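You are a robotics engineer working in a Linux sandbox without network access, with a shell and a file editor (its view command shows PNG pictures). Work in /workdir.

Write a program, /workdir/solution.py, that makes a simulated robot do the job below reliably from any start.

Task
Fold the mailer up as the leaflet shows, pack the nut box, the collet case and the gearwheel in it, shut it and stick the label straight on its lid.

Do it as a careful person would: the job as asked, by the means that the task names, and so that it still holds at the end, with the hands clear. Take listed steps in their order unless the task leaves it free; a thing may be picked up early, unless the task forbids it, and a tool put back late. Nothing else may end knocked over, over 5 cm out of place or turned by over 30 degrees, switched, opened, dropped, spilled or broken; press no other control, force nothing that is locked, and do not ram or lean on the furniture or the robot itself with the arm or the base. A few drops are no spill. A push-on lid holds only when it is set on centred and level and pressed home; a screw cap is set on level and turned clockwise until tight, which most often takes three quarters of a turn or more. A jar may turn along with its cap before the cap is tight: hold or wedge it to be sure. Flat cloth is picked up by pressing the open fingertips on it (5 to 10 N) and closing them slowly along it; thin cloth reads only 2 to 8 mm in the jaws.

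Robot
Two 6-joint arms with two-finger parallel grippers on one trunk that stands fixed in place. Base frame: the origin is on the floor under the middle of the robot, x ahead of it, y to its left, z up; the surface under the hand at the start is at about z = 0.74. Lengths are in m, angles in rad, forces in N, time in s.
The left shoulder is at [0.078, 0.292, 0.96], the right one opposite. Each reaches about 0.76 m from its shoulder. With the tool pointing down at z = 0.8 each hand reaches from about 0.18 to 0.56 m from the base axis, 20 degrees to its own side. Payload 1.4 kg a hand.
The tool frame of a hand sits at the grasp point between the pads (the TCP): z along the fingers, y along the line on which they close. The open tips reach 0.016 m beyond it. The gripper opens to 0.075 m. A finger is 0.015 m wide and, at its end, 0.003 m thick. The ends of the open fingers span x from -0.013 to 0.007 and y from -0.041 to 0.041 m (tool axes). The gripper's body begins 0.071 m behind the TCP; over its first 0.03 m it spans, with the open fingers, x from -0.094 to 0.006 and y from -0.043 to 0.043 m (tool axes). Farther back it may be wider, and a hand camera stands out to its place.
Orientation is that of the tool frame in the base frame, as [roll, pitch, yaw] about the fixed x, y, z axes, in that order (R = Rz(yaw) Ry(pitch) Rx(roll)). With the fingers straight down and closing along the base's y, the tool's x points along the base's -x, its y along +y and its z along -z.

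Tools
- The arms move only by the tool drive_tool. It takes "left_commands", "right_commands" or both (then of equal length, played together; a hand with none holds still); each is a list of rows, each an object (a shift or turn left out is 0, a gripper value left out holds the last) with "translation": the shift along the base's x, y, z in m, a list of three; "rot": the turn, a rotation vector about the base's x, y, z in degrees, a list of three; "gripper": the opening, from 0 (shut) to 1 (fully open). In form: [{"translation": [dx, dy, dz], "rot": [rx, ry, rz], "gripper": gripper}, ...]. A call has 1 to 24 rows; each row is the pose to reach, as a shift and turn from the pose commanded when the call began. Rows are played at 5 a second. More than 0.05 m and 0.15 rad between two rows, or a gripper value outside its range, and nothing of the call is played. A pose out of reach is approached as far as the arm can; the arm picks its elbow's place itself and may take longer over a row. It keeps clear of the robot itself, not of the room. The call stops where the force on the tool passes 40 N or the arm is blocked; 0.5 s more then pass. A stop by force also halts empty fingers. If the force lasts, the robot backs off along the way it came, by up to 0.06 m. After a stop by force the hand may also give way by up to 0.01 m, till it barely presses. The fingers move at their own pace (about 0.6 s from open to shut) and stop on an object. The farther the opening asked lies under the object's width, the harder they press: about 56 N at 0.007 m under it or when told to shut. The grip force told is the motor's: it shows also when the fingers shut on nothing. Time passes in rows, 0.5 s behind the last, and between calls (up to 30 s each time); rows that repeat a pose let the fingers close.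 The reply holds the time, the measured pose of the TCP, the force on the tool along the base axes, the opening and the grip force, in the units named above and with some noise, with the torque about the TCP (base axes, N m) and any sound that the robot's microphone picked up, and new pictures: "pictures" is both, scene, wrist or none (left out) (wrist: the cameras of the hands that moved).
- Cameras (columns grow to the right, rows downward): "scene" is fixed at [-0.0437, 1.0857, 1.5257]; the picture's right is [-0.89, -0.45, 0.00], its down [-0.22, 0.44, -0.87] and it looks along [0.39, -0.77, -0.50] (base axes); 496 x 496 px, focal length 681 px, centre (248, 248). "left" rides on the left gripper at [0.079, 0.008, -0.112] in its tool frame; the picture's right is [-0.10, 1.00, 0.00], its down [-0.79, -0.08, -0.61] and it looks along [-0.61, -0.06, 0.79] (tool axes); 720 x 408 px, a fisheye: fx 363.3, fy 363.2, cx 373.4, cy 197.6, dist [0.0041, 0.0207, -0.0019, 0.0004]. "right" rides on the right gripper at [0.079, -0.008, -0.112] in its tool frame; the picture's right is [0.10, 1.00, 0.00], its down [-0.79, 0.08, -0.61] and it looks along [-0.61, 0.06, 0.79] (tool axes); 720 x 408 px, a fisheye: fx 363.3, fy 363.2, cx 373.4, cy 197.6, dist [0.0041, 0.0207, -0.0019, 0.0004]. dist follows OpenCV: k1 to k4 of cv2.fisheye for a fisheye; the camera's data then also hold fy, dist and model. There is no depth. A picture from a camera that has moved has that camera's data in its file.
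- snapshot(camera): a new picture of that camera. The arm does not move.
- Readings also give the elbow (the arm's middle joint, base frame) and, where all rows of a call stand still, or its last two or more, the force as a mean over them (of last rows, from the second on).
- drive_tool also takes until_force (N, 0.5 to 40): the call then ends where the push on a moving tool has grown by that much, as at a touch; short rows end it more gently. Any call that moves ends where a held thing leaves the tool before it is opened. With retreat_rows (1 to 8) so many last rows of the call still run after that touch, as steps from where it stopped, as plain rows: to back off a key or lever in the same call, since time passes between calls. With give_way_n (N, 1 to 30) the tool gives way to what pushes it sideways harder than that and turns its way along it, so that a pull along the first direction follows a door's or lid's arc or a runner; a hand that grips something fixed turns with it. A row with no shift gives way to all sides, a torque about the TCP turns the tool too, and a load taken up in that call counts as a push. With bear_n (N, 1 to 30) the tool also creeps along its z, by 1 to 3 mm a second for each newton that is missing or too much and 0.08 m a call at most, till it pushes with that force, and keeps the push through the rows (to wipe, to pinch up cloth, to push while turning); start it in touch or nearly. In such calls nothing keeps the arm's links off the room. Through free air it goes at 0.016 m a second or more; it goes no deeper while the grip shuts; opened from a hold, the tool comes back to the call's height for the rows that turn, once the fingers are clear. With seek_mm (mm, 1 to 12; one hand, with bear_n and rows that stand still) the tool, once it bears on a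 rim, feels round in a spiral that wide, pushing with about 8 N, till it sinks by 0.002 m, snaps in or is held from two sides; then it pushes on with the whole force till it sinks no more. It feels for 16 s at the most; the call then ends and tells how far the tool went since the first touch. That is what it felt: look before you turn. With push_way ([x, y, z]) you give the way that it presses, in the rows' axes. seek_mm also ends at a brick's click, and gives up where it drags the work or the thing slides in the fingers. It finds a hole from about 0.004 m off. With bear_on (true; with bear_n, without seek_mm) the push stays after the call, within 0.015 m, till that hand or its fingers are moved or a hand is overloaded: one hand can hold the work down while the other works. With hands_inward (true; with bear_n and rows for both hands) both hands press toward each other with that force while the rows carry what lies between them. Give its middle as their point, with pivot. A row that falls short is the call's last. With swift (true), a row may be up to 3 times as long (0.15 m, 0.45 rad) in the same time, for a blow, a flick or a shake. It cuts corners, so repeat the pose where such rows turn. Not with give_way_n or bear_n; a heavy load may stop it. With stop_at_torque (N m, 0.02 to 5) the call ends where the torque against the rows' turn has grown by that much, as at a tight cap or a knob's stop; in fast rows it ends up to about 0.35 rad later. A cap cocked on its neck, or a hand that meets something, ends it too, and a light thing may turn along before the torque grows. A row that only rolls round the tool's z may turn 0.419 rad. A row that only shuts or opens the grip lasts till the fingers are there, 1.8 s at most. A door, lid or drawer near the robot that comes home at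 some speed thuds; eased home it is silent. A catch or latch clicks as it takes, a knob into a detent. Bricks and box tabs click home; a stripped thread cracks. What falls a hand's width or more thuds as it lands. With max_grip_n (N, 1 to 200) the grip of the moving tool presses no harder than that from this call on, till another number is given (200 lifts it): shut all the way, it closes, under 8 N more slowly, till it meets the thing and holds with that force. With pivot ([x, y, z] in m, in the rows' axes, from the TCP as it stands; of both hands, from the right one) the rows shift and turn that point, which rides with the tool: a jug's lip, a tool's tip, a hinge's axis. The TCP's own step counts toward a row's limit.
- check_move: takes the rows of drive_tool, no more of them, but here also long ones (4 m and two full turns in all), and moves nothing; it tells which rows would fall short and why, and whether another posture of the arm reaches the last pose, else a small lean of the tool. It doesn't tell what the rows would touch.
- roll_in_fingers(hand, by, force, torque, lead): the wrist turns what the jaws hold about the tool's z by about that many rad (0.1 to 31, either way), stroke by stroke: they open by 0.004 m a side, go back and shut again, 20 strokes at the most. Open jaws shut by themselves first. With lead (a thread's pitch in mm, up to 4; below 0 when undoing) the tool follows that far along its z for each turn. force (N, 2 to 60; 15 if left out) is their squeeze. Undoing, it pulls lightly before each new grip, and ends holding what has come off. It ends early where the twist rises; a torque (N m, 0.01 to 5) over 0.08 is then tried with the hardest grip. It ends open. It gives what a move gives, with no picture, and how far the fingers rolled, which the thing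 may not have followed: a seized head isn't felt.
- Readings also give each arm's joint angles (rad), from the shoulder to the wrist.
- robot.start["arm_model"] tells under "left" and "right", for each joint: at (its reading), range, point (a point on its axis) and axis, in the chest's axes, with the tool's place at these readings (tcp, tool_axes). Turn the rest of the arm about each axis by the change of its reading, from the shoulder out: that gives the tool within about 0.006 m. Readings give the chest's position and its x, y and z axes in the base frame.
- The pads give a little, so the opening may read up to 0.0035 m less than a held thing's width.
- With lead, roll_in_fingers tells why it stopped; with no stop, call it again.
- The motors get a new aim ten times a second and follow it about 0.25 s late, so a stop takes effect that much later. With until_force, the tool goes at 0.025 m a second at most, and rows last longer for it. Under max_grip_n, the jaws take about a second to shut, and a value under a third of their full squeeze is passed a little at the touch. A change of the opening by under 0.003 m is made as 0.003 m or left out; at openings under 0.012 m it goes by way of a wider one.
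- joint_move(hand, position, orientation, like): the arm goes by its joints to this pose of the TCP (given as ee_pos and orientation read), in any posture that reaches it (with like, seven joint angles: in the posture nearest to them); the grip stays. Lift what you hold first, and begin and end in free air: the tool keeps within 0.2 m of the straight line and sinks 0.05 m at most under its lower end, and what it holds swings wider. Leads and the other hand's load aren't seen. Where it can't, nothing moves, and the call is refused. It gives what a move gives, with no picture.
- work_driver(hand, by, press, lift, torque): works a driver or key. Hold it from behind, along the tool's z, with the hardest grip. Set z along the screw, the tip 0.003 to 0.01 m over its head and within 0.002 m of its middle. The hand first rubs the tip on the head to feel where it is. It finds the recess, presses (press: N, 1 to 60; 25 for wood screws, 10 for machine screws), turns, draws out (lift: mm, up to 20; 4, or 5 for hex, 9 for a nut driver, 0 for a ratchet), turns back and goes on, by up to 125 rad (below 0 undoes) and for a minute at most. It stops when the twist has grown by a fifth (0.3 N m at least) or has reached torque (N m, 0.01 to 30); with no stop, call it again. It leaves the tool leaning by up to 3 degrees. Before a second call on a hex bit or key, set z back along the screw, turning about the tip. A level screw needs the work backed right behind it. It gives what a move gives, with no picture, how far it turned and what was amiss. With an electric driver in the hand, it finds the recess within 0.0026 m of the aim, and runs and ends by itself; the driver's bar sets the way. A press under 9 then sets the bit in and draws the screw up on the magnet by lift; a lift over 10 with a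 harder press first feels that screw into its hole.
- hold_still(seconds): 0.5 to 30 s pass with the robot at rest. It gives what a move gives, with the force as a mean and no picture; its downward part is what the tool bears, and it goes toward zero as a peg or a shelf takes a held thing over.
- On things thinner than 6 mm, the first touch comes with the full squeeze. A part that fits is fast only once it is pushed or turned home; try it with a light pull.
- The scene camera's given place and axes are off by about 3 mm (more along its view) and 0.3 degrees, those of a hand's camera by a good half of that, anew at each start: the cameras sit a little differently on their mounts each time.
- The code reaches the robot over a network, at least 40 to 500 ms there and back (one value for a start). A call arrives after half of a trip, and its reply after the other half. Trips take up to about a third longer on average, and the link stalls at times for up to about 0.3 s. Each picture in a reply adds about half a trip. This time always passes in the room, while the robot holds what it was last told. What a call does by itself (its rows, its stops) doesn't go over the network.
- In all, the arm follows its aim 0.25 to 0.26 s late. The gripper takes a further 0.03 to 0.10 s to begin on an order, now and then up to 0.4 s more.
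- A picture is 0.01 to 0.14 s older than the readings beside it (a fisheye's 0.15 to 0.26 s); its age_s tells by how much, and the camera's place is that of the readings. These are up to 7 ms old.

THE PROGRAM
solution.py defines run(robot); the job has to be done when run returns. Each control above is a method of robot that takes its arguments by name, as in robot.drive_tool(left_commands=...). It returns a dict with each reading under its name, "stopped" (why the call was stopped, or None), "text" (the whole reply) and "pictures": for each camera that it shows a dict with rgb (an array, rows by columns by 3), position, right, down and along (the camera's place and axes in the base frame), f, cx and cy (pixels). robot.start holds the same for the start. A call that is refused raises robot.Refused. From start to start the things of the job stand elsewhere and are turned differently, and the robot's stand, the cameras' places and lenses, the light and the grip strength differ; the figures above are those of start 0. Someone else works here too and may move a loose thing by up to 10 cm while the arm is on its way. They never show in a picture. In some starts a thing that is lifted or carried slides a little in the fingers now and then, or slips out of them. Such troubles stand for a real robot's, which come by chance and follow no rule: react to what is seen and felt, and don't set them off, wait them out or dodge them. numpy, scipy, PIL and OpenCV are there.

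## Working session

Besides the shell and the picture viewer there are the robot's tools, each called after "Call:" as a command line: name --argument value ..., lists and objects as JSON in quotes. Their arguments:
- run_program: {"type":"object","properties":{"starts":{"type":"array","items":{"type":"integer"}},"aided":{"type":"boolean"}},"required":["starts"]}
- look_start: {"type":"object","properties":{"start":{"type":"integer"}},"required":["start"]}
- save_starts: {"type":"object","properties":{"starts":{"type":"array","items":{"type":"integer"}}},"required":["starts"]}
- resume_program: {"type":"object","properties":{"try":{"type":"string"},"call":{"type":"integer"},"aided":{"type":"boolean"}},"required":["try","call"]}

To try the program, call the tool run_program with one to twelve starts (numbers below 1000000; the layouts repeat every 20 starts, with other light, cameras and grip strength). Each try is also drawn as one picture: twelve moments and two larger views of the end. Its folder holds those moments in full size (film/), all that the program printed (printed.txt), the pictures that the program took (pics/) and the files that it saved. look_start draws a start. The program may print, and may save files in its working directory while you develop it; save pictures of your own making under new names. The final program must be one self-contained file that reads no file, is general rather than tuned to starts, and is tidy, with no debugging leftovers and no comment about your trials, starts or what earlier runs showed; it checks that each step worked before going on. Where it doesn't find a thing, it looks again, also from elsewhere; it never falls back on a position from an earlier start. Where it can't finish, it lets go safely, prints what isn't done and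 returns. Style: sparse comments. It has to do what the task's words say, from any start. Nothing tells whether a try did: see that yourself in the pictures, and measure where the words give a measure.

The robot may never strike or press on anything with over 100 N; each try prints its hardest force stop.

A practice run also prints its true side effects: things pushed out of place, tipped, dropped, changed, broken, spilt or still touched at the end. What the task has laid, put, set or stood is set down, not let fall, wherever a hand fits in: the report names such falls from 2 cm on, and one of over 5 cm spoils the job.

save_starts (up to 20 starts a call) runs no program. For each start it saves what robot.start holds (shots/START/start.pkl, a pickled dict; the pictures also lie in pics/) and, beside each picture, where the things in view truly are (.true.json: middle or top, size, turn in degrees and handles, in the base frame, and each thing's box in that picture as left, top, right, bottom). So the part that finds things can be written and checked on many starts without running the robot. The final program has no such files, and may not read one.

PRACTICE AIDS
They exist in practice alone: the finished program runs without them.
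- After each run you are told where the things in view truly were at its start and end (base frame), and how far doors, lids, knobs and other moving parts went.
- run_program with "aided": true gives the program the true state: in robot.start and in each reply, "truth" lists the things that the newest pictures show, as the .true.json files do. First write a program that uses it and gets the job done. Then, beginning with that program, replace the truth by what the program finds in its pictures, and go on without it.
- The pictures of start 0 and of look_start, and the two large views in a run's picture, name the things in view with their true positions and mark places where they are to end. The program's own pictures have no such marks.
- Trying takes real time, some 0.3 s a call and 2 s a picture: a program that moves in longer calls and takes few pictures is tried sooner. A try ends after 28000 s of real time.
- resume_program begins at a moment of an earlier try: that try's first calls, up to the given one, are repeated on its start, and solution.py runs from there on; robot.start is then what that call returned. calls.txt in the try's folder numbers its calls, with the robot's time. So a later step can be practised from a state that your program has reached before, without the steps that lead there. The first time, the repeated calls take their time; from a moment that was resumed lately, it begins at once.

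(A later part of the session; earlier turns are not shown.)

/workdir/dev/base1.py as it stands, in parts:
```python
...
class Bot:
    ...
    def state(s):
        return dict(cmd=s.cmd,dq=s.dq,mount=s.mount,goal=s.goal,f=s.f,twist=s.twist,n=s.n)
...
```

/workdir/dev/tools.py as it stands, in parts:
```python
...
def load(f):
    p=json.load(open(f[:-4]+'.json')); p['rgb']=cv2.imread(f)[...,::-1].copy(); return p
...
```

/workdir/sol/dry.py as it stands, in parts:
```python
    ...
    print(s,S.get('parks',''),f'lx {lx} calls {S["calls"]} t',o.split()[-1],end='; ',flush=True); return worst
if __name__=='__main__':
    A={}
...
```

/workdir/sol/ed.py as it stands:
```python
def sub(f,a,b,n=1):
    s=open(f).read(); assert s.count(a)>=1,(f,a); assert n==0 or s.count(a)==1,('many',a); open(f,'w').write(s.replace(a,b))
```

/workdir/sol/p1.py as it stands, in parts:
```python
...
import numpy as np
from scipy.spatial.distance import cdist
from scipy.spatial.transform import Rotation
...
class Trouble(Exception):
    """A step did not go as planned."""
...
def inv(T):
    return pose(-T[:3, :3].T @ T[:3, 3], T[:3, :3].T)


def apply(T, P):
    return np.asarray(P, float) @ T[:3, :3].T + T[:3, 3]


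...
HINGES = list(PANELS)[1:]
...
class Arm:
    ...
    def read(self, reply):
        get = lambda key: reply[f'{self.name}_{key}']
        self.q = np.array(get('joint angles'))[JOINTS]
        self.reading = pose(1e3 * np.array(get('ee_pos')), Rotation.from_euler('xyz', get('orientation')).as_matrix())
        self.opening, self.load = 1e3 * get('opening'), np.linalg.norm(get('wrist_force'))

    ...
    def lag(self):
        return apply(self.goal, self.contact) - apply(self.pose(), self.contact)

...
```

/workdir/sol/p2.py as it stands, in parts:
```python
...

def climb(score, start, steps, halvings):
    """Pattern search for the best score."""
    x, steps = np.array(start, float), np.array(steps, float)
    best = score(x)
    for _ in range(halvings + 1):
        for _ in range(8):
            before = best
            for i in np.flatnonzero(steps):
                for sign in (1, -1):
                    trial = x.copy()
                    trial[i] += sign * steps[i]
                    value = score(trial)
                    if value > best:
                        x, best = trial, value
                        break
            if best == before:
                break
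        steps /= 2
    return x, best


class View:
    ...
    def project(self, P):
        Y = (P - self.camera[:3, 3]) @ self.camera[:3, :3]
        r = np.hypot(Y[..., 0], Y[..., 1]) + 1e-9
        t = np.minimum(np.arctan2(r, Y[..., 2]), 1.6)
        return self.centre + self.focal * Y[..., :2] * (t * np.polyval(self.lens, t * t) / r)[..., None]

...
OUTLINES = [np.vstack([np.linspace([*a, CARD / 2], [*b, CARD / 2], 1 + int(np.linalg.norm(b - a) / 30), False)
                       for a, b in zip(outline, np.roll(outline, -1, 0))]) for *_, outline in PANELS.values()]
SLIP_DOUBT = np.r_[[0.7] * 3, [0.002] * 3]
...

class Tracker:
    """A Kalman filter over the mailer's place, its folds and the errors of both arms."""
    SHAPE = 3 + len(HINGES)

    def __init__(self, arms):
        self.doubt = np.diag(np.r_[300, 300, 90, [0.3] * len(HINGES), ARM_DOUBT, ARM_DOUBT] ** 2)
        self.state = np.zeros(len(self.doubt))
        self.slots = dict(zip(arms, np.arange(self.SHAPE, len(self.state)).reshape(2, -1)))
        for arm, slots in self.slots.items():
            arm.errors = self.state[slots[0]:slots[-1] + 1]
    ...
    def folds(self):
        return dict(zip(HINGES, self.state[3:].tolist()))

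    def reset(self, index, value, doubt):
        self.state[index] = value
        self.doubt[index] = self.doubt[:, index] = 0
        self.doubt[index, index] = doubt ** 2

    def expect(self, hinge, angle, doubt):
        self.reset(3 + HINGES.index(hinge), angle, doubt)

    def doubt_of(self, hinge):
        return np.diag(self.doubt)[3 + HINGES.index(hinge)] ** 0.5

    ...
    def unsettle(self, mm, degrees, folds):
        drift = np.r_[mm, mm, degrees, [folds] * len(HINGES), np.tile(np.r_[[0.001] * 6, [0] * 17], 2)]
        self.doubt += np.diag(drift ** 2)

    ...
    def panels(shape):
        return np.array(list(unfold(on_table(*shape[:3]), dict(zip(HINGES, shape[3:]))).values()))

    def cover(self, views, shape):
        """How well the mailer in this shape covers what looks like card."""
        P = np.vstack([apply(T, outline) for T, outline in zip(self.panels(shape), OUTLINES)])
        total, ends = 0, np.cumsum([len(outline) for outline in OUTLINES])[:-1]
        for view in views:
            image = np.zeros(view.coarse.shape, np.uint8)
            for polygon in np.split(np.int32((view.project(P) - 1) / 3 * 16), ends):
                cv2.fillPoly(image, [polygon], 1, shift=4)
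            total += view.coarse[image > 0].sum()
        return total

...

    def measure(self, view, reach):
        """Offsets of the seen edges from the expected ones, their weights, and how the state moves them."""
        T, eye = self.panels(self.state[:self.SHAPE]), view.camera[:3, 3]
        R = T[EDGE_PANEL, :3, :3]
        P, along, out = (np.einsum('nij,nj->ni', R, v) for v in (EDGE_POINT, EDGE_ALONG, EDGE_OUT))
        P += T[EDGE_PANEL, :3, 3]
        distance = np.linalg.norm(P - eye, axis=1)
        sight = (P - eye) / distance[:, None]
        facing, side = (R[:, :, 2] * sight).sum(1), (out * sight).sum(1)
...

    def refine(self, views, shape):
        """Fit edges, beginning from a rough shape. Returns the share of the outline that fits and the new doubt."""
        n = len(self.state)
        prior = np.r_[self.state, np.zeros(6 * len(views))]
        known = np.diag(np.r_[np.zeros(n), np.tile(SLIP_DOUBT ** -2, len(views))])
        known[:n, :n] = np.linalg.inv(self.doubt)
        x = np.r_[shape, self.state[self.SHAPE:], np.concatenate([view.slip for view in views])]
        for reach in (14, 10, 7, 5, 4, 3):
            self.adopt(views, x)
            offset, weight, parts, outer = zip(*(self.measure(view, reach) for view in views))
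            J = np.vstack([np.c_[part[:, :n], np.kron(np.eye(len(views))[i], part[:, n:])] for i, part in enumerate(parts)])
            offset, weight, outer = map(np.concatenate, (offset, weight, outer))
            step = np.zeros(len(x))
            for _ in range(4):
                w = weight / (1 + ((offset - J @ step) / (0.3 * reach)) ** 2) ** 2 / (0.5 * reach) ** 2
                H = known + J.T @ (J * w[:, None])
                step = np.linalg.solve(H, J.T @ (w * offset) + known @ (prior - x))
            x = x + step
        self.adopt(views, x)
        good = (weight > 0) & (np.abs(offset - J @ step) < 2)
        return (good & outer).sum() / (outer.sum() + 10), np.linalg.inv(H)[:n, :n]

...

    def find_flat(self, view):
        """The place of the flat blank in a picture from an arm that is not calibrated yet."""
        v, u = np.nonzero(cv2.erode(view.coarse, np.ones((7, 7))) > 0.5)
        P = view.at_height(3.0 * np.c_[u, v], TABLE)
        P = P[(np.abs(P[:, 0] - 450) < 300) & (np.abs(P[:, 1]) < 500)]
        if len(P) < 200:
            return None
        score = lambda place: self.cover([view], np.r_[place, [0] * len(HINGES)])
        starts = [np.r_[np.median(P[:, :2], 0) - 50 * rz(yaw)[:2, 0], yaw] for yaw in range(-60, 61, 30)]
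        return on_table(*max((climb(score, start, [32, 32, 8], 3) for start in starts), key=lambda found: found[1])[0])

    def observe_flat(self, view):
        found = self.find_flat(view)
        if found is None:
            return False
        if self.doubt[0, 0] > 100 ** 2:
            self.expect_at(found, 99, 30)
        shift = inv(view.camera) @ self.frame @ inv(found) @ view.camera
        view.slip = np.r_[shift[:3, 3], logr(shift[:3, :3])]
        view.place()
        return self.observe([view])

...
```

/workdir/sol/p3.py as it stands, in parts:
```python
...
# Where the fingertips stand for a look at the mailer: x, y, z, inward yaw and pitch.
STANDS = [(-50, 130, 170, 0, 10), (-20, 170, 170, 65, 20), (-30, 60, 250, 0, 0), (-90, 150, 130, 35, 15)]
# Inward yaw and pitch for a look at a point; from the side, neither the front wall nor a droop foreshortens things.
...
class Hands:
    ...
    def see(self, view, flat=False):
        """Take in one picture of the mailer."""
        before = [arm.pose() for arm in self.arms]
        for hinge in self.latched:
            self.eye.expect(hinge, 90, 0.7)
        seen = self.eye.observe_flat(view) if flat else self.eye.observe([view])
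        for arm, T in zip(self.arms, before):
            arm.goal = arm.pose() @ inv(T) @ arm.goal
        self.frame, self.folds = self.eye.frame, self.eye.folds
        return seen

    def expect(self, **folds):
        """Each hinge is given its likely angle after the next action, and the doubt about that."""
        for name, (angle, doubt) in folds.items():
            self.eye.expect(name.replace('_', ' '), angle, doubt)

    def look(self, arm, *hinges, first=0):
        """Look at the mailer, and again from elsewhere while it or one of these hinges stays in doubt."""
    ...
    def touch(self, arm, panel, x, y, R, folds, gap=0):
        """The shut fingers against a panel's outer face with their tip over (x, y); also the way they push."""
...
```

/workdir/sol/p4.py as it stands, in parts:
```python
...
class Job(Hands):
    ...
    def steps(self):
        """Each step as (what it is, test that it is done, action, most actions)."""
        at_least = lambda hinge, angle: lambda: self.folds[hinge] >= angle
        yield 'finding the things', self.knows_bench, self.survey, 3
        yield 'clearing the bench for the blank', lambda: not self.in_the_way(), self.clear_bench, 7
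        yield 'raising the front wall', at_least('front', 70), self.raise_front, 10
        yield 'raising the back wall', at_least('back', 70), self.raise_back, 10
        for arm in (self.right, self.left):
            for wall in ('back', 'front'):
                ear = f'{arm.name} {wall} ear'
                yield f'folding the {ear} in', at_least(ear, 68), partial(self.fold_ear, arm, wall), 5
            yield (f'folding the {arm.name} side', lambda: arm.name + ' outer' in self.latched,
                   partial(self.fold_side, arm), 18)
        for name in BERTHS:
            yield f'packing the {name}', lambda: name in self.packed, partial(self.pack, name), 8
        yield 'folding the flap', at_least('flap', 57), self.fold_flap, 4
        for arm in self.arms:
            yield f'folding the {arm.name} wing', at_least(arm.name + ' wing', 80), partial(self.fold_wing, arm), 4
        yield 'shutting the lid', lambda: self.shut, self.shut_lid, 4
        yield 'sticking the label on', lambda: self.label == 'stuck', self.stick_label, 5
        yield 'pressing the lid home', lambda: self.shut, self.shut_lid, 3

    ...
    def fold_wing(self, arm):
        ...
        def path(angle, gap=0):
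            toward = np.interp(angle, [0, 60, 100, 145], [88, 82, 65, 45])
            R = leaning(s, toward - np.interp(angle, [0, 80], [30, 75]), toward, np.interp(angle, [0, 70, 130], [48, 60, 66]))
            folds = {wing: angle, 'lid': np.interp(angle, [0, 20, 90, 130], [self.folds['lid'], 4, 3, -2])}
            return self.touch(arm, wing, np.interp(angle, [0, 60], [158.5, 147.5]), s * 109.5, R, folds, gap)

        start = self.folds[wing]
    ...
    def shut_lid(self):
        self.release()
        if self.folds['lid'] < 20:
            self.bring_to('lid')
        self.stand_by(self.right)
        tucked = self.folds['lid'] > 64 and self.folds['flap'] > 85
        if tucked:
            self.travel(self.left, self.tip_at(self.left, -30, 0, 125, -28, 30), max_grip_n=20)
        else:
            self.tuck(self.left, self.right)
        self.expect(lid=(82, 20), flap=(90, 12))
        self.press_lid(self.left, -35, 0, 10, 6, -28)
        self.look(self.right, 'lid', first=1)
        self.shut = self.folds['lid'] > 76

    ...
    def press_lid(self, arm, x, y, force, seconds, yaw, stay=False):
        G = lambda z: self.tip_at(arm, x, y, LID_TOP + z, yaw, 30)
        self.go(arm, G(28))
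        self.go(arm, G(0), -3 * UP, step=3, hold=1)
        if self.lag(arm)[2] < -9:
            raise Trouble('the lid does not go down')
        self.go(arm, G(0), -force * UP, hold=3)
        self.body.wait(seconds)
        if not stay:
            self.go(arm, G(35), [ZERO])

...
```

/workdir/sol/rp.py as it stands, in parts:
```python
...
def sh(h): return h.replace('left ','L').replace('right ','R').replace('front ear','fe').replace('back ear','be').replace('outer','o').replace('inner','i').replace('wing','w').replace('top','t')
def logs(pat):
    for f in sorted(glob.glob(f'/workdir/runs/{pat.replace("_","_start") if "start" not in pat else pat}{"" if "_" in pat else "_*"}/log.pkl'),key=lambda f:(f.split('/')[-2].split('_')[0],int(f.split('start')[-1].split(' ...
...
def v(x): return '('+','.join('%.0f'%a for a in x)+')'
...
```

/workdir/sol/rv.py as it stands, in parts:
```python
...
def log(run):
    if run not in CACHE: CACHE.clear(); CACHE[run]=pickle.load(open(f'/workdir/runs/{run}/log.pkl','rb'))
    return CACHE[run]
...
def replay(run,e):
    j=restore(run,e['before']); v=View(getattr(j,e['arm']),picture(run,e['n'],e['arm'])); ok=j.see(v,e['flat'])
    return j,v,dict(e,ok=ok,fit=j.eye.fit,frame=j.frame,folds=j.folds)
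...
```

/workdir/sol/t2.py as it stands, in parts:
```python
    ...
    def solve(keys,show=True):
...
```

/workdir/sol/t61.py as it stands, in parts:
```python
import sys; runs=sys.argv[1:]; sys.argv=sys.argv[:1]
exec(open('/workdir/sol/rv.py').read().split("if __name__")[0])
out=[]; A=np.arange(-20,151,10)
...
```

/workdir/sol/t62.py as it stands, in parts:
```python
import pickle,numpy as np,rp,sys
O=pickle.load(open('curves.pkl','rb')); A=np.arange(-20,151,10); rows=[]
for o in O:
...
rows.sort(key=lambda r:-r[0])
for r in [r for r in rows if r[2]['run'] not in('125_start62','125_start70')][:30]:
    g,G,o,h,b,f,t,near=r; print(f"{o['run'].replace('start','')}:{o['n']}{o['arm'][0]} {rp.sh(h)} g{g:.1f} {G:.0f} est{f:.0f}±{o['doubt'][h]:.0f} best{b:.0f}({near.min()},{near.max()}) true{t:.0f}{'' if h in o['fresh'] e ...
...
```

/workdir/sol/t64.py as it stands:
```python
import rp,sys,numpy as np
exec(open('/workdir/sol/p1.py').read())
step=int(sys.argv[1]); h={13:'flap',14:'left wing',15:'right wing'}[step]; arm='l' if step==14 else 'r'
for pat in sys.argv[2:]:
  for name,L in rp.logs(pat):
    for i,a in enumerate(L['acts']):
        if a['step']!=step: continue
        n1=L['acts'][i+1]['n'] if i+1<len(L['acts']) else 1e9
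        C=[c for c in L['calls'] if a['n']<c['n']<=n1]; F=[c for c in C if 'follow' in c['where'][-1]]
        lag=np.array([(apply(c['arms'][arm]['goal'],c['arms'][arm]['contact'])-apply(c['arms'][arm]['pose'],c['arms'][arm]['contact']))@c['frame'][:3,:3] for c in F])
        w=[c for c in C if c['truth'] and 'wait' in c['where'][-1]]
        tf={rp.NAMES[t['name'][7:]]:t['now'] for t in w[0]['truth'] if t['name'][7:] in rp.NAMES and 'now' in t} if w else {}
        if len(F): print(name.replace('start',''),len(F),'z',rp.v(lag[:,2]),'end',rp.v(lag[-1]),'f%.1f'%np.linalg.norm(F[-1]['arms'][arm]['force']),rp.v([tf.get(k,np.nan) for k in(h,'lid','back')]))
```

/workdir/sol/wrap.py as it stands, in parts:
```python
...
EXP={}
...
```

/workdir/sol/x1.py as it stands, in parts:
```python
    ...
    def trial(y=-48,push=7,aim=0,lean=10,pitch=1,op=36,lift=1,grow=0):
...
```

```bash
cd /workdir/sol; export OMP_NUM_THREADS=1 OPENBLAS_NUM_THREADS=1; mkdir -p old/c; cp p?.py wrap.py old/c/; cat > e7.py <<'E'
from ed import sub
import re
s=open('p2.py').read()
a=s.index("    def cover(self, views, shape):"); b=s.index("    def measure(self, view, reach):")
s=s[:a]+'''    def cover(self, view, shape):
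        """How well the mailer in this shape covers what looks like card."""
        P = np.vstack([apply(T, outline) for T, outline in zip(self.panels(shape), OUTLINES)])
        image = np.zeros(view.coarse.shape, np.uint8)
        for polygon in np.split(np.int32((view.project(P) - 1) / 3 * 16), np.cumsum(list(map(len, OUTLINES)))[:-1]):
            cv2.fillPoly(image, [polygon], 1, shift=4)
        return view.coarse[image > 0].sum()

    def search(self, view, wide):
        """A rough shape from the covered area alone."""
        prior, doubt = self.state[:self.SHAPE].copy(), np.sqrt(np.diag(self.doubt))[:self.SHAPE]
        doubt[:3] = np.maximum(doubt[:3], [60, 60, 20] if wide else 0)
        score = lambda shape: self.cover(view, shape) - 6 * np.log1p(((shape - prior) / doubt) ** 2 / 2).sum()
        shape, loose = prior, 3 + np.flatnonzero(doubt[3:] > 6)
        place = np.r_[np.minimum(doubt[:3], [32, 32, 8]), np.zeros(len(HINGES))]
        for _ in range(2):
            if doubt[0] > 2:
                shape = climb(score, shape, place, 1 + int(math.log2(place[0] / 2)))[0]
            for i in loose:
                angles = np.clip(prior[i] + np.linspace(-3, 3, 25) * doubt[i], -20, 150)
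                shape = max([shape, *(changed(shape, i, angle) for angle in angles)], key=score)
        return shape

    def misfolded(self, view, hinges):
        """One of these hinges and an angle for it that explains the picture clearly better, or None."""
        shape = self.state[:self.SHAPE]
        covered = self.cover(view, shape)
        trials = [(self.cover(view, changed(shape, index_of(hinge), angle)), hinge, angle)
                  for hinge in hinges for angle in range(-10, 141, 10)]
        best, *found = max(trials, default=[covered])
        return found if best > covered + 1.8 * max(covered, 400) ** 0.5 else None

'''+s[b:]
a=s.index("    def refine(self, views, shape):"); b=s.index("    def find_flat(self, view):")
s=s[:a]+'''    def refine(self, view, shape):
        """Fit edges, beginning from a rough shape. Returns the share of the outline that fits."""
        prior = np.r_[self.state, np.zeros(6)]
        known = block_diag(np.linalg.inv(self.doubt), np.diag(SLIP_DOUBT ** -2))
        x = np.r_[shape, self.state[self.SHAPE:], view.slip]
        for reach in (14, 10, 7, 5, 4, 3):
            self.adopt(view, x, self.doubt)
            offsets, weight, J, outer = self.measure(view, reach)
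            step = np.zeros(len(x))
            for _ in range(4):
                w = weight / (1 + ((offsets - J @ step) / (0.3 * reach)) ** 2) ** 2 / (0.5 * reach) ** 2
                H = known + J.T @ (J * w[:, None])
                step = np.linalg.solve(H, J.T @ (w * offsets) + known @ (prior - x))
            x = x + step
        self.adopt(view, x, np.linalg.inv(H)[:-6, :-6])
        good = (weight > 0) & (np.abs(offsets - J @ step) < 2)
        return (good & outer).sum() / (outer.sum() + 10)

    def belief(self, view):
        return np.r_[self.state, view.slip], self.doubt.copy()

    def adopt(self, view, x, doubt):
        self.state[:], view.slip, self.doubt = x[:-6], x[-6:], doubt.copy()
        view.place()

    def observe(self, view, hinges=()):
        """Update the state from a picture; False if the mailer cannot be made out. These hinges may be far off."""
        before = self.belief(view)
        for wide in (False, True):
            shape = self.search(view, wide)
            if wide:
                self.unsettle(60, 20, 4)
            prior = self.belief(view)
            fit = self.refine(view, shape)
            if found := self.misfolded(view, hinges):
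                (hinge, angle), first = found, self.belief(view)
                self.adopt(view, *prior)
                self.expect(hinge, angle, 20)
                second = self.refine(view, changed(first[0][:self.SHAPE], index_of(hinge), angle))
                if second < fit - 0.01:
                    self.adopt(view, *first)
                fit = max(fit, second)
            self.fit = fit
            if fit > 0.6:
                return True
            self.adopt(view, *before)
        return False

'''+s[b:]
s=s.replace("self.cover([view], np.r_[place","self.cover(view, np.r_[place").replace("return self.observe([view])","return self.observe(view)")
s=s.replace("self.reset(3 + HINGES.index(hinge), angle, doubt)","self.reset(index_of(hinge), angle, doubt)").replace("np.diag(self.doubt)[3 + HINGES.index(hinge)] ** 0.5","np.diag(self.doubt)[index_of(hinge)] ** 0.5")
s=s.replace('''class Tracker:
''','''def index_of(hinge):
    return 3 + HINGES.index(hinge)


class Tracker:
''')
s=s.replace('''def climb(score, start, steps, halvings):''','''def changed(values, index, value):
    return np.r_[values[:index], value, values[index + 1:]]


def climb(score, start, steps, halvings):''')
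s=s.replace('''                    trial = x.copy()
                    trial[i] += sign * steps[i]
''','''                    trial = changed(x, i, x[i] + sign * steps[i])
''')
open('p2.py','w').write(s)
sub('p1.py','from scipy.spatial.distance','from scipy.linalg import block_diag\nfrom scipy.spatial.distance')
sub('p3.py',"self.eye.observe([view])","self.eye.observe(view, [h for h in HINGES if h not in self.latched])")
sub('p3.py',"STANDS = [(-50, 130, 170, 0, 10), (-20, 170, 170, 65, 20), (-30, 60, 250, 0, 0), (-90, 150, 130, 35, 15)]","STANDS = [(-50, 130, 170, 0, 10), (-20, 170, 170, 65, 20), (-50, 200, 170, 0, 10), (-30, 60, 250, 0, 0),\n          (-90, 150, 130, 35, 15)]")
E
python3 e7.py; head -16 p1.py; grep -n "views\|observe(\|\.cover(\|\.measure(" tv.py rv.py dry.py | head
cat > t65.py <<'E'
import sys; sys.argv=sys.argv[:1]
exec(open('/workdir/sol/rv.py').read().split("if __name__")[0])
O=pickle.load(open('curves.pkl','rb')); o_=[]
sel=[(o['run'],o['n']) for o in O if max(c.max() for c in o['C'].values())/o['c0']**.5>1.5 and not(o['run']=='125_start70' and o['n']>490) and not(o['run']=='125_start62' and o['n']>850)]
for run,n in sel:
    e=[e for e in log(run)['sees'] if e['n']==n][0]; j,v,r=replay(run,e)
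    o_.append(f"{run.replace('start','')}:{n} {e['fit']:.2f}>{r['fit']:.2f} "+' '.join(f"{rp.sh(h)} {e['folds'][h]:.0f}>{x:.0f}±{j.eye.doubt_of(h):.0f}/{e['tf'].get(h,np.nan):.0f}" for h,x in r['folds'].items() if abs(x-e['folds'][h])>2))
print(' | '.join(o_))
E
python3 t65.py | fold -w 250
```

```text
"""Fold the mailer, pack it, shut it and label it.

Lengths are in mm, forces in N, joint angles in rad and all other angles in degrees.
The mailer's frame lies under the middle of its base: x toward the lid, y to the left, z up.
"""
import math
import re
from contextlib import suppress
from functools import partial
from itertools import chain, islice

import cv2
import numpy as np
from scipy.linalg import block_diag
from scipy.spatial.distance import cdist
from scipy.spatial.transform import Rotation
tv.py:18:    v.profiles=spy; off,w,J,outer=tr.measure(v,reach); del v.profiles
121_22:392 0.87>0.94 Lbe 80>12±3/nan | 121_26:110 0.93>0.93  | 121_26:131 0.91>0.91  | 121_26:158 0.84>0.84  | 121_26:180 0.86>0.86  | 121_29:180 0.90>0.90  | 121_31:111 0.96>0.96  | 121_31:132 0.94>0.94  | 121_31:159 0.91>0.91  | 121_31:180 0.91>0.9
1  | 122_40:111 0.96>0.96  | 122_40:132 0.95>0.95  | 122_40:159 0.87>0.87  | 122_40:182 0.80>0.80  | 122_54:111 0.92>0.92  | 122_54:132 0.91>0.91  | 122_54:159 0.81>0.81  | 122_56:204 0.95>0.95  | 122_56:252 0.90>0.90  | 122_59:182 0.72>0.72  | 125_6
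2:714 0.88>0.93 Lw 92>51±3/49 | 125_62:734 0.88>0.91 Lw 115>50±2/49 | 125_62:750 0.90>0.93 Lw 116>50±2/49 | 125_62:823 0.73>0.80 lid 91>45±2/42 | 125_62:844 0.73>0.86 lid 91>49±1/51 | 125_62:849 0.77>0.89 lid 91>49±1/51 | 125_66:111 0.93>0.93  | 125_
66:132 0.91>0.91  | 125_66:159 0.83>0.83  | 125_66:181 0.83>0.83 front 85>66±1/nan | 125_70:53 0.89>0.89  | 125_70:463 0.61>0.88 Li 107>7±8/12 | 125_70:484 0.72>0.94 Li 107>4±5/nan | 125_70:486 0.75>0.92 Li 107>-2±9/nan | 125_70:488 0.64>0.93 Li 108>
0±5/nan | 125_76:180 0.90>0.90 
```

```bash
cd /workdir/sol; export OMP_NUM_THREADS=1 OPENBLAS_NUM_THREADS=1; cat > e8.py <<'E'
from ed import sub
sub('p2.py',"if second < fit - 0.01:","if second < fit + 0.015:")
sub('p4.py',"at_least = lambda hinge, angle: lambda: self.folds[hinge] >= angle","at_least = lambda hinge, angle: lambda: self.folds[hinge] >= angle and self.eye.doubt_of(hinge) < 10")
sub('p4.py',"""            return self.touch(arm, wing, np.interp(angle, [0, 60], [158.5, 147.5]), s * 109.5, R, folds, gap)
""","""            x, y = np.array([(0, 0), (5, -4), (2, 4)][self.attempt % 3]) + (np.interp(angle, [0, 60, 110], [163, 153, 148]), 109)
            return self.touch(arm, wing, x, s * y, R, folds, gap)
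""")
sub('p4.py',"""        self.look(self.right, 'lid', first=1)
        self.shut""","""        for stand in (1, 0):
            self.look(self.right, 'lid', first=stand)
        self.shut""")
sub('p4.py',"""        if self.lag(arm)[2] < -9:
            raise Trouble('the lid does not go down')""","""        if abs(self.lag(arm)[2]) > 9:
            raise Trouble('the lid is not felt at its height')""")
E
python3 e8.py; python3 - <<'E'
import rp,numpy as np
exec(open('/workdir/sol/p1.py').read())
Z=[]
for p in('121','122','125'):
  for n,L in rp.logs(p):
    if n=='125_start62': continue
    z=[(apply(c['arms']['l']['goal']-c['arms']['l']['pose'],c['arms']['l']['contact'])+0)[2] for c in L['calls'] if c['moved'] and 'press_lid' in c['where'][-1] and abs(c['arms']['l']['force'][2]+3)<.01]
    Z+=z
print(len(Z),np.percentile(Z,[0,1,10,50,90,99,100]))
E
./mk TMAX=3600 FIX=0 LAST=16 cp=125_62:685
```

```text
264 [-1.1  0.3  1.3  3.4  5.3  6.   6.4]
resume 125_start62 at call 685 folding the left wing
```

```bash
cd /workdir/sol; export OMP_NUM_THREADS=1 OPENBLAS_NUM_THREADS=1; python3 - <<'E'
from ed import sub
sub('p4.py',"if abs(self.lag(arm)[2]) > 9:","if not -9 < self.lag(arm)[2] < 11:")
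E
./mk TMAX=3600 FIX=0 LAST=16 cp=125_62:685
```

```text
resume 125_start62 at call 685 folding the left wing
```

Call:
resume_program --try "125_start62" --call 685 --aided true

```text
start 62: the program ran to its end; ended at 2010 s after 89 calls; force stops 0; side effects: none; picture: runs/126_start62/film.png
truly, at the start (base frame, m): mailer middle [0.296, -0.203, 0.741], turned -60.0 degrees; nut box middle [0.288, 0.187, 0.748], turned -130.0 degrees; mailer inside top [0.299, -0.201, 0.743], turned -60.0 degrees; collet case middle [0.292, 0.31, 0.748], turned -179.0 degrees; gearwheel middle [0.255, 0.098, 0.748], turned 174.0 degrees; label middle [0.46, -0.38, 0.806], turned -90.0 degrees; mailer back wall middle [0.368, -0.161, 0.741], turned to -0.0 degrees (shut 90.0, open 0.0); mailer right back ear middle [0.418, -0.25, 0.741], turned to 0.0 degrees (shut 90.0, open 0.0); mailer right outer wall middle [0.354, -0.303, 0.741], turned to -0.0 degrees (shut 90.0, open 0.0); mailer front wall middle [0.223, -0.245, 0.741], turned to 0.0 degrees (shut 90.0, open 0.0); mailer lid middle [0.439, -0.119, 0.741], turned to -0.0 degrees (shut 90.0, open 0.0); mailer right wall top middle [0.372, -0.334, 0.741], turned to -0.0 degrees (shut 90.0, open 0.0); mailer left back ear middle [0.315, -0.073, 0.741], turned to 0.0 degrees (shut 90.0, open 0.0); mailer right front ear middle [0.276, -0.333, 0.741], turned to -0.0 degrees (shut 90.0, open 0.0); mailer right lid wing middle [0.487, -0.202, 0.741], turned to 0.0 degrees (shut 90.0, open 0.0); mailer left outer wall middle [0.237, -0.103, 0.741], turned to -0.0 degrees (shut 90.0, open 0.0)
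truly, at the end (base frame, m): mailer middle [0.394, -0.216, 0.741], turned -88.0 degrees; nut box middle [0.391, -0.188, 0.751], turned 1.0 degrees; mailer inside top [0.398, -0.216, 0.743], turned -88.0 degrees; collet case middle [0.397, -0.241, 0.751], turned 176.0 degrees; gearwheel middle [0.394, -0.194, 0.768], turned -115.0 degrees; label middle [0.46, -0.38, 0.806], turned -90.0 degrees; mailer lid middle [0.394, -0.216, 0.804], turned to 91.5 degrees (shut 90.0, open 0.0); mailer front wall middle [0.342, -0.217, 0.774], turned to 89.2 degrees (shut 90.0, open 0.0); mailer tuck flap middle [0.345, -0.217, 0.773], turned to 88.1 degrees (shut 90.0, open 0.0); mailer left wall top middle [0.392, -0.135, 0.807], turned to 87.0 degrees (shut 90.0, open 0.0); mailer left lid wing middle [0.394, -0.145, 0.78], turned to 94.2 degrees (shut 90.0, open 0.0); mailer right wall top middle [0.397, -0.296, 0.807], turned to 89.6 degrees (shut 90.0, open 0.0); mailer left inner wall middle [0.392, -0.139, 0.775], turned to 92.4 degrees (shut 90.0, open 0.0); mailer right lid wing middle [0.398, -0.288, 0.78], turned to 89.1 degrees (shut 90.0, open 0.0); mailer left outer wall middle [0.392, -0.132, 0.774], turned to 89.6 degrees (shut 90.0, open 0.0); mailer right inner wall middle [0.396, -0.292, 0.775], turned to 89.8 degrees (shut 90.0, open 0.0)
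truly, parts that move: mailer back wall turns from 90 (shut) to 0 (open) degrees: -0 at the start, -0 to 142.4 on the way, 91.2 at the end; mailer right back ear turns from 90 (shut) to 0 (open) degrees: 0 at the start, -12.8 to 141.3 on the way, 89.4 at the end; mailer right outer wall turns from 90 (shut) to 0 (open) degrees: -0 at the start, -0 to 90.4 on the way, 89.6 at the end; mailer front wall turns from 90 (shut) to 0 (open) degrees: 0 at the start, 0 to 142.7 on the way, 89.2 at the end; mailer lid turns from 90 (shut) to 0 (open) degrees: -0 at the start, -3.2 to 91.5 on the way, 91.5 at the end; mailer right wall top turns from 90 (shut) to 0 (open) degrees: -0 at the start, -0 to 91.3 on the way, 89.6 at the end; mailer left back ear turns from 90 (shut) to 0 (open) degrees: 0 at the start, -12.8 to 143.9 on the way, 89.4 at the end; mailer right front ear turns from 90 (shut) to 0 (open) degrees: -0 at the start, -17.5 to 134 on the way, 89.4 at the end
from 125_start62 685
last t2010 troubles 0
```

```bash
cd /workdir/sol; export OMP_NUM_THREADS=1 OPENBLAS_NUM_THREADS=1; python3 t64.py 14 126; python3 t64.py 15 126; python3 rp.py 126 a; python3 rp.py 126 S
```

```text
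126_62 7 z (3,1,0,2,-2,-3,-5) end (-5,-1,-5) f2.2 (161,-3,nan)
126_62 6 z (-0,-0,1,1,1,-1) end (-0,3,-1) f1.9 (147,-3,nan)
== 126_start62 last t2010
14@685 Rfe89 Rt90 Ri90 Ro90 front89 Rw9 back89 Lw94^161 Lt87 Li92 flap73 Lo90 | 15@713 Rw86^147 | 16@744 lid92 flap88
== 126_start62 last t2010
6 n695l 0.93 (-14,-2,-1) Rfe 82/89; n713l 0.94 (-14,-4,-0) ; n728r 0.89 (-14,-3,-0) ; n744r 0.91 (-14,-3,-1) ; n772r 0.83 (-13,-0,-1) lid 83/92; n774r 0.92 (-13,-2,-1) lid 83/92
```

```bash
cd /workdir/sol; export OMP_NUM_THREADS=1 OPENBLAS_NUM_THREADS=1; cat > x1.py <<'E'
def _e(job):
    job.expect(left_wing=(92,30)); job.look(job.left,'left wing'); print(job.folds['left wing'],job.eye.doubt_of('left wing'))
    job.attempt=1; job.fold_wing(job.left); print(job.folds['left wing'],job.eye.doubt_of('left wing'))
EXP['125_start62']=_e
E
./mk TMAX=3600 FIX=0 LAST=9 cp=125_62:719,125_70:443 x=x1.py
```

```text
resume 125_start62 at call 719 folding the right wing
resume 125_start70 at call 443 folding the left side
```

Call:
resume_program --try "125_start62" --call 719 --aided true

```text
start 62: the program ran to its end; ended at 1948 s after 36 calls; force stops 0; side effects: spares box front is still touched; picture: runs/127_start62/film.png
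truly, at the start (base frame, m): mailer middle [0.296, -0.203, 0.741], turned -60.0 degrees; nut box middle [0.288, 0.187, 0.748], turned -130.0 degrees; mailer inside top [0.299, -0.201, 0.743], turned -60.0 degrees; collet case middle [0.292, 0.31, 0.748], turned -179.0 degrees; gearwheel middle [0.255, 0.098, 0.748], turned 174.0 degrees; label middle [0.46, -0.38, 0.806], turned -90.0 degrees; mailer back wall middle [0.368, -0.161, 0.741], turned to -0.0 degrees (shut 90.0, open 0.0); mailer right back ear middle [0.418, -0.25, 0.741], turned to 0.0 degrees (shut 90.0, open 0.0); mailer right outer wall middle [0.354, -0.303, 0.741], turned to -0.0 degrees (shut 90.0, open 0.0); mailer front wall middle [0.223, -0.245, 0.741], turned to 0.0 degrees (shut 90.0, open 0.0); mailer lid middle [0.439, -0.119, 0.741], turned to -0.0 degrees (shut 90.0, open 0.0); mailer right wall top middle [0.372, -0.334, 0.741], turned to -0.0 degrees (shut 90.0, open 0.0); mailer left back ear middle [0.315, -0.073, 0.741], turned to 0.0 degrees (shut 90.0, open 0.0); mailer right front ear middle [0.276, -0.333, 0.741], turned to -0.0 degrees (shut 90.0, open 0.0); mailer right lid wing middle [0.487, -0.202, 0.741], turned to 0.0 degrees (shut 90.0, open 0.0); mailer left outer wall middle [0.237, -0.103, 0.741], turned to -0.0 degrees (shut 90.0, open 0.0)
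truly, at the end (base frame, m): mailer middle [0.389, -0.219, 0.742], turned -90.0 degrees; nut box middle [0.387, -0.192, 0.751], turned -1.0 degrees; mailer inside top [0.393, -0.219, 0.743], turned -90.0 degrees; collet case middle [0.39, -0.244, 0.751], turned 174.0 degrees; gearwheel middle [0.389, -0.198, 0.768], turned -117.0 degrees; label middle [0.46, -0.38, 0.806], turned -90.0 degrees; mailer right wall top middle [0.388, -0.299, 0.807], turned to 89.5 degrees (shut 90.0, open 0.0); mailer right inner wall middle [0.388, -0.295, 0.775], turned to 89.9 degrees (shut 90.0, open 0.0); mailer right outer wall middle [0.388, -0.302, 0.774], turned to 89.6 degrees (shut 90.0, open 0.0); mailer front wall middle [0.337, -0.219, 0.774], turned to 89.4 degrees (shut 90.0, open 0.0); mailer right lid wing middle [0.438, -0.315, 0.856], turned to 9.2 degrees (shut 90.0, open 0.0); mailer left lid wing middle [0.42, -0.145, 0.857], turned to 85.7 degrees (shut 90.0, open 0.0); mailer back wall middle [0.441, -0.219, 0.774], turned to 89.3 degrees (shut 90.0, open 0.0); mailer lid middle [0.443, -0.219, 0.856], turned to -1.4 degrees (shut 90.0, open 0.0); mailer left wall top middle [0.389, -0.139, 0.807], turned to 86.9 degrees (shut 90.0, open 0.0); mailer tuck flap middle [0.417, -0.219, 0.915], turned to 73.2 degrees (shut 90.0, open 0.0)
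truly, parts that move: mailer back wall turns from 90 (shut) to 0 (open) degrees: -0 at the start, -0 to 89.9 on the way, 89.3 at the end; mailer right back ear turns from 90 (shut) to 0 (open) degrees: 0 at the start, 0 to 0 on the way, 0 at the end; mailer right outer wall turns from 90 (shut) to 0 (open) degrees: -0 at the start, -0 to 89.6 on the way, 89.6 at the end; mailer front wall turns from 90 (shut) to 0 (open) degrees: 0 at the start, 0 to 90.5 on the way, 89.4 at the end; mailer lid turns from 90 (shut) to 0 (open) degrees: -0 at the start, -14.6 to -0 on the way, -1.4 at the end; mailer right wall top turns from 90 (shut) to 0 (open) degrees: -0 at the start, -0 to 89.8 on the way, 89.5 at the end; mailer left back ear turns from 90 (shut) to 0 (open) degrees: 0 at the start, 0 to 0 on the way, 0 at the end; mailer right front ear turns from 90 (shut) to 0 (open) degrees: -0 at the start, -0 to 89.5 on the way, 89.4 at the end
from 125_start62 719
51.36537373450052 0.7244598142256832
86.71190847535888 1.1209882646147928
```

Call:
resume_program --try "125_start70" --call 443 --aided true

```text
start 70: the program ran to its end; ended at 1341 s after 71 calls; force stops 0; side effects: spares box right side is still touched; spares box right inner is still touched; spares box right dust is still touched; spares box right roll is still touched; picture: runs/128_start70/film.png
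truly, at the start (base frame, m): mailer middle [0.282, 0.015, 0.741], turned -116.0 degrees; nut box middle [0.24, 0.485, 0.748], turned -72.0 degrees; mailer inside top [0.286, 0.013, 0.743], turned -116.0 degrees; collet case middle [0.284, 0.281, 0.748], turned -121.0 degrees; gearwheel middle [0.379, 0.378, 0.748], turned 174.0 degrees; label middle [0.46, -0.23, 0.806], turned -90.0 degrees; mailer back wall middle [0.358, -0.023, 0.741], turned to -0.0 degrees (shut 90.0, open 0.0); mailer front wall middle [0.207, 0.052, 0.741], turned to 0.0 degrees (shut 90.0, open 0.0); mailer right outer wall middle [0.231, -0.089, 0.741], turned to -0.0 degrees (shut 90.0, open 0.0); mailer right back ear middle [0.311, -0.114, 0.741], turned to 0.0 degrees (shut 90.0, open 0.0); mailer right front ear middle [0.163, -0.041, 0.741], turned to -0.0 degrees (shut 90.0, open 0.0); leaflet middle [0.536, 0.361, 0.873], turned -88.0 degrees; mailer right wall top middle [0.215, -0.122, 0.741], turned to -0.0 degrees (shut 90.0, open 0.0); mailer left outer wall middle [0.333, 0.119, 0.741], turned to -0.0 degrees (shut 90.0, open 0.0); mailer left back ear middle [0.402, 0.07, 0.741], turned to 0.0 degrees (shut 90.0, open 0.0); mailer left front ear middle [0.254, 0.143, 0.741], turned to -0.0 degrees (shut 90.0, open 0.0)
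truly, at the end (base frame, m): mailer middle [0.38, -0.093, 0.742], turned -87.0 degrees; nut box middle [0.24, 0.485, 0.748], turned -72.0 degrees; mailer inside top [0.384, -0.093, 0.743], turned -87.0 degrees; collet case middle [0.258, 0.353, 0.748], turned 111.0 degrees; gearwheel middle [0.379, 0.378, 0.748], turned 174.0 degrees; label middle [0.46, -0.23, 0.806], turned -90.0 degrees; mailer right outer wall middle [0.384, -0.176, 0.774], turned to 90.3 degrees (shut 90.0, open 0.0); mailer right inner wall middle [0.384, -0.169, 0.775], turned to 89.0 degrees (shut 90.0, open 0.0); mailer right wall top middle [0.384, -0.172, 0.806], turned to 91.4 degrees (shut 90.0, open 0.0); mailer right front ear middle [0.355, -0.174, 0.773], turned to 89.8 degrees (shut 90.0, open 0.0); mailer back wall middle [0.433, -0.09, 0.774], turned to 88.0 degrees (shut 90.0, open 0.0); mailer right lid wing middle [0.441, -0.186, 0.856], turned to 3.3 degrees (shut 90.0, open 0.0); mailer front wall middle [0.329, -0.095, 0.774], turned to 89.5 degrees (shut 90.0, open 0.0); mailer lid middle [0.438, -0.09, 0.856], turned to -2.6 degrees (shut 90.0, open 0.0); mailer left lid wing middle [0.433, 0.006, 0.856], turned to 0.2 degrees (shut 90.0, open 0.0); mailer left wall top middle [0.376, -0.013, 0.807], turned to 90.3 degrees (shut 90.0, open 0.0)
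truly, parts that move: mailer back wall turns from 90 (shut) to 0 (open) degrees: -0 at the start, -0 to 142 on the way, 88 at the end; mailer front wall turns from 90 (shut) to 0 (open) degrees: 0 at the start, 0 to 142.8 on the way, 89.5 at the end; mailer right outer wall turns from 90 (shut) to 0 (open) degrees: -0 at the start, -0 to 90.4 on the way, 90.3 at the end; mailer right back ear turns from 90 (shut) to 0 (open) degrees: 0 at the start, -11.9 to 148.3 on the way, 89.9 at the end; mailer right front ear turns from 90 (shut) to 0 (open) degrees: -0 at the start, -17.7 to 133.2 on the way, 89.8 at the end; mailer right wall top turns from 90 (shut) to 0 (open) degrees: -0 at the start, -0.3 to 91.8 on the way, 91.4 at the end; mailer left outer wall turns from 90 (shut) to 0 (open) degrees: -0 at the start, -0 to 90.4 on the way, 89.6 at the end; mailer left back ear turns from 90 (shut) to 0 (open) degrees: 0 at the start, -11.9 to 144.3 on the way, 89.4 at the end
from 125_start70 443
last t1341 troubles 0
```

```bash
cd /workdir/sol; export OMP_NUM_THREADS=1 OPENBLAS_NUM_THREADS=1; python3 rp.py 127 S; python3 rp.py 128 a; python3 rp.py 128 S | fold -w 240
```

```text
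== 127_start62 exp t1948
5 n722l 0.92 (-13,-1,-1) Lw 92/49; n725l 0.82 (-14,-2,-1) Lw 108/49; n727l 0.90 (-14,-3,-1) ; n739l 0.93 (-14,-2,-1) ; n755l 0.94 (-14,-3,-1) 
== 128_start70 last t1341
9@443 Rbe90 Ro90 Ri89 Li154 Lfe85 Lt16 Rt92 Rfe90 Lbe85 back88 front89 | 9@464 Li92 Lo58 Lt6 | 9@478 Lo90 Lbe90 | 9@492 
== 128_start70 last t1341
4 n464l 0.95 (-13,-6,-2) Rw 13/4; n478l 0.94 (-13,-5,-2) Rw 12/4; n492l 0.93 (-13,-5,-2) Rw 11/4; n514l 0.93 (-12,-5,-2) Rw 10/3
```

```bash
cd /workdir/sol; export OMP_NUM_THREADS=1 OPENBLAS_NUM_THREADS=1; cat > t66.py <<'E'
import rp,sys,numpy as np
exec(open('/workdir/sol/p1.py').read())
for pat in sys.argv[1:]:
  for name,L in rp.logs(pat):
    o=[]
    for side in 'right','left':
        C=[c for c in L['calls'] if c['heard'] and 'latch' in ''.join(c['where']) and c['moved']==[side[0]]]
        if not C: continue
        c=C[-1]; T=[(k['n'],t['now']) for k in L['calls'] if k['n']>c['n'] for t in k['truth'] or [] if t['name']==f'mailer {side} wall top']
        a=c['arms'][side[0]]; d=L['calls'][L['calls'].index(c)+1]['arms'][side[0]]
        o.append(f"f{-a['force'][2]:.0f} lag{rp.v((apply(d['goal'],d['contact'])-apply(d['pose'],d['contact']))@c['frame'][:3,:3])} {T[0][1]:.0f}>{T[-1][1]:.0f}" if T else '')
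    print(name.replace('start',''),' | '.join(o))
E
python3 t66.py 122 125
```

```text
122_40 f22 lag(1,-3,1) 90>89 | f22 lag(2,-0,2) 83>82
122_41 f25 lag(1,0,1) 89>89 | f22 lag(-0,1,4) 90>89
122_42 f22 lag(0,-2,0) 85>89 | f22 lag(-0,1,6) 90>89
122_45 f31 lag(4,3,8) 89>90 | f22 lag(-0,0,0) 90>89
122_47 f25 lag(2,0,3) 90>89 | f22 lag(-0,-2,2) 90>90
122_48 
122_50 f22 lag(5,-1,1) 88>90 | f22 lag(1,-1,2) 90>89
122_53 f28 lag(0,-1,1) 85>89 | f22 lag(-3,0,3) 90>89
122_54 f28 lag(0,-4,2) 89>89 | f22 lag(-2,-1,1) 90>90
122_56 f28 lag(3,2,2) 92>90 | f22 lag(1,1,4) 89>89
122_57 f28 lag(1,-1,1) 88>89 | f22 lag(-2,0,2) 90>89
122_59 f22 lag(2,-1,1) 85>89 | f22 lag(0,0,2) 89>88
125_61 f22 lag(-0,-2,-0) 84>89 | f22 lag(1,1,3) 86>85
125_62 f31 lag(-1,-5,3) 83>89 | f22 lag(3,0,5) 87>93
125_63 f31 lag(2,1,4) 89>89 | f22 lag(-1,2,4) 89>89
125_66 f31 lag(2,-1,4) 87>89 | f22 lag(-3,-1,2) 84>84
125_68 f31 lag(2,1,3) 88>90 | f22 lag(3,-0,5) 89>88
125_69 f31 lag(2,-1,6) 86>89 | f22 lag(-1,0,2) 90>90
125_70 f22 lag(2,-1,2) 86>92
125_72 f28 lag(5,1,3) 87>90 | f25 lag(0,-1,2) 90>89
125_75 f22 lag(2,-1,1) 89>89 | f22 lag(-1,0,6) 90>90
125_76 f31 lag(2,0,4) 92>89 | f22 lag(-1,0,2) 82>81
125_77 f31 lag(3,-2,5) 89>89 | f22 lag(-5,1,3) 88>88
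125_78 f31 lag(-0,-1,4) 85>89 | f22 lag(0,1,1) 86>86
```

```bash
cd /workdir/sol; export OMP_NUM_THREADS=1 OPENBLAS_NUM_THREADS=1; cat > t67.py <<'E'
import rp,sys,numpy as np
exec(open('/workdir/sol/p1.py').read())
for pat in sys.argv[2:]:
  for name,L in rp.logs(pat):
    s=sys.argv[1]; C=[c for c in L['calls'] if 'latch' in c['where'][-1] and c['moved']==[s] and c['arms'][s]['force'][2]<-12]; o=[]
    for c in C:
        a=c['arms'][s]; p=apply(inv(c['frame']),apply(a['pose'],a['contact']))
        o.append(f"{-a['force'][2]:.0f}/{a['felt'][2]:.0f}:z{p[2]:.1f}"+('*' if c['heard'] else ''))
    if C: print(name.replace('start',''),' '.join(o[1:]),'o%.1f'%C[-2]['arms'][s]['opening'],'g%.0f'%C[-2]['arms'][s]['grip'],rp.v(p))
E
python3 t67.py r 121 122 125 | cut -c1-260
```

```text
Traceback (most recent call last):
  File "/workdir/sol/t67.py", line 5, in <module>
    s=sys.argv[1]; C=[c for c in L['calls'] if 'latch' in c['where'][-1] and c['moved']==[s] and c['arms'][s]['force'][2]<-12]; o=[]
                                                          ~~~~~~~~~~^^^^
IndexError: list index out of range
```

```bash
cd /workdir/sol; export OMP_NUM_THREADS=1 OPENBLAS_NUM_THREADS=1; sed -i "s/'latch' in c\['where'\]\[-1\]/'latch' in ''.join(c['where'][-1:])/" t67.py; python3 t67.py r 122 125 | cut -c1-260; python3 t67.py l 125 | cut -c1-200 | head -5
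```

```text
122_40 13/19:z72.1 22/-0:z74.7 22/22:z70.1* 22/20:z69.3 o9.2 g5 (-25,-79,69)
122_41 13/18:z72.0 22/26:z71.0 22/22:z70.2 25/25:z69.7* 25/25:z68.7 25/22:z68.6 o10.0 g1 (-25,-81,69)
122_42 13/14:z72.8 22/20:z70.7 22/19:z69.9* 22/17:z69.7 o9.2 g6 (-24,-80,70)
122_45 13/-0:z76.0 22/25:z71.5 22/23:z71.3 25/28:z70.1 25/27:z70.4 28/28:z66.1 28/28:z65.7 31/29:z63.2 31/28:z62.2* 31/28:z61.9 o9.5 g3 (-28,-85,62)
122_47 13/8:z71.3 22/21:z69.1 22/20:z68.1 25/24:z67.7* 25/22:z66.6 25/21:z66.7 o9.3 g6 (-26,-80,67)
122_50 13/17:z72.8 22/25:z70.6 22/23:z69.3* 22/20:z68.6 o9.3 g6 (-29,-81,69)
122_53 13/16:z72.5 22/25:z71.4 22/24:z71.3 25/26:z70.7 25/26:z70.3 28/27:z68.5 28/26:z68.5* 28/25:z68.8 o10.2 g0 (-24,-81,69)
122_54 13/0:z76.0 22/23:z71.8 22/-0:z76.2 25/27:z70.1 25/25:z69.6 28/28:z66.9 28/26:z67.2* 28/27:z67.6 o9.9 g0 (-24,-78,68)
122_56 13/17:z72.6 22/27:z71.7 22/24:z71.4 25/28:z70.8 25/25:z69.9 28/28:z67.7* 28/26:z67.7 28/27:z68.2 o10.1 g0 (-27,-82,68)
122_57 13/18:z73.1 22/27:z72.4 22/26:z71.8 25/26:z71.3 25/26:z71.1 28/26:z68.6 28/25:z68.6* 28/25:z68.9 o9.4 g6 (-25,-81,69)
122_59 13/16:z71.3 22/25:z70.3 22/22:z69.6* 22/19:z69.1 o9.5 g0 (-26,-81,69)
125_61 13/17:z72.7 22/23:z70.5 22/20:z70.2* 22/20:z70.1 o9.4 g7 (-24,-80,70)
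125_62 13/-0:z76.4 22/25:z71.4 22/-0:z76.1 25/28:z70.1 25/26:z70.2 28/27:z68.3 28/25:z68.4 31/27:z67.0 31/26:z67.0* 31/25:z66.8 o9.6 g3 (-23,-77,67)
125_63 13/16:z73.2 22/24:z72.5 22/24:z72.1 25/27:z71.4 25/26:z70.5 28/29:z68.2 28/26:z68.2 31/28:z66.8 31/27:z65.8* 31/28:z65.5 o9.3 g6 (-26,-83,66)
125_66 13/17:z71.5 22/23:z70.3 22/22:z70.0 25/24:z69.6 25/23:z69.3 28/27:z68.3 28/26:z68.3 31/28:z66.1 31/26:z66.3* 31/26:z66.1 o9.9 g0 (-26,-81,66)
125_68 13/18:z73.9 22/28:z72.9 22/27:z73.2 25/28:z70.5 25/27:z70.2 28/30:z69.7 28/27:z68.9 31/30:z68.2* 31/31:z67.0 31/28:z67.1 o9.6 g4 (-26,-82,67)
125_69 13/-1:z75.1 22/26:z71.3 22/0:z75.0 25/28:z69.7 25/27:z69.6 28/27:z66.7 28/26:z66.8 31/28:z65.2 31/27:z64.5* 31/27:z64.4 o9.2 g2 (-26,-81,64)
125_70 13/17:z71.9 22/24:z70.3 22/25:z70.1 25/26:z69.9 25/27:z69.4 28/28:z67.3 28/29:z67.3 31/29:z64.8 31/31:z64.7 13/14:z70.8 13/13:z70.8 22/22:z69.1 22/20:z68.2* 22/19:z67.8 o9.4 g6 (-26,-81,68)
125_72 13/14:z72.2 22/25:z70.9 22/23:z70.8 25/28:z70.2 25/26:z69.8 28/28:z66.6 28/27:z65.6* 28/27:z66.7 o9.6 g5 (-29,-83,67)
125_75 13/13:z72.3 22/22:z70.4* 22/18:z69.5 22/18:z69.5 o9.6 g1 (-26,-80,69)
125_76 13/16:z73.2 22/31:z72.1 22/24:z71.8 25/27:z71.1 25/26:z70.8 28/27:z69.1 28/26:z68.6 31/27:z66.2 31/26:z65.8* 31/28:z65.9 o9.6 g4 (-26,-82,66)
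125_77 13/0:z76.1 22/27:z72.0 22/26:z72.0 25/29:z68.9 25/28:z70.0 28/28:z68.0 28/27:z67.9 31/27:z66.5 31/28:z66.0* 31/29:z65.4 o9.2 g4 (-27,-80,65)
125_78 13/14:z73.2 22/24:z72.6 22/-0:z75.0 25/27:z71.1 25/26:z71.4 28/27:z68.7 28/27:z68.1 31/29:z67.5 31/27:z66.7* 31/26:z66.4 o9.6 g0 (-24,-81,66)
125_61 13/-0:z75.9 22/23:z69.2 22/21:z67.9* 22/21:z67.1 o9.4 g7 (-25,81,67)
125_62 13/12:z69.9 22/22:z67.4 22/21:z65.5* 22/21:z65.2 o9.2 g6 (-27,82,65)
125_63 13/12:z71.1 22/21:z67.9 22/20:z66.3* 22/21:z66.1 o9.6 g3 (-23,80,66)
125_66 13/-1:z74.2 22/22:z69.5 22/20:z67.9* 22/19:z68.0 o9.3 g6 (-21,83,68)
125_68 13/17:z70.0 22/21:z67.1 22/20:z65.5* 22/22:z65.2 o9.4 g6 (-27,82,65)
```

```bash
cd /workdir/sol; export OMP_NUM_THREADS=1 OPENBLAS_NUM_THREADS=1; ./mk TMAX=3600 FIX=0
```

```text
(no output)
```

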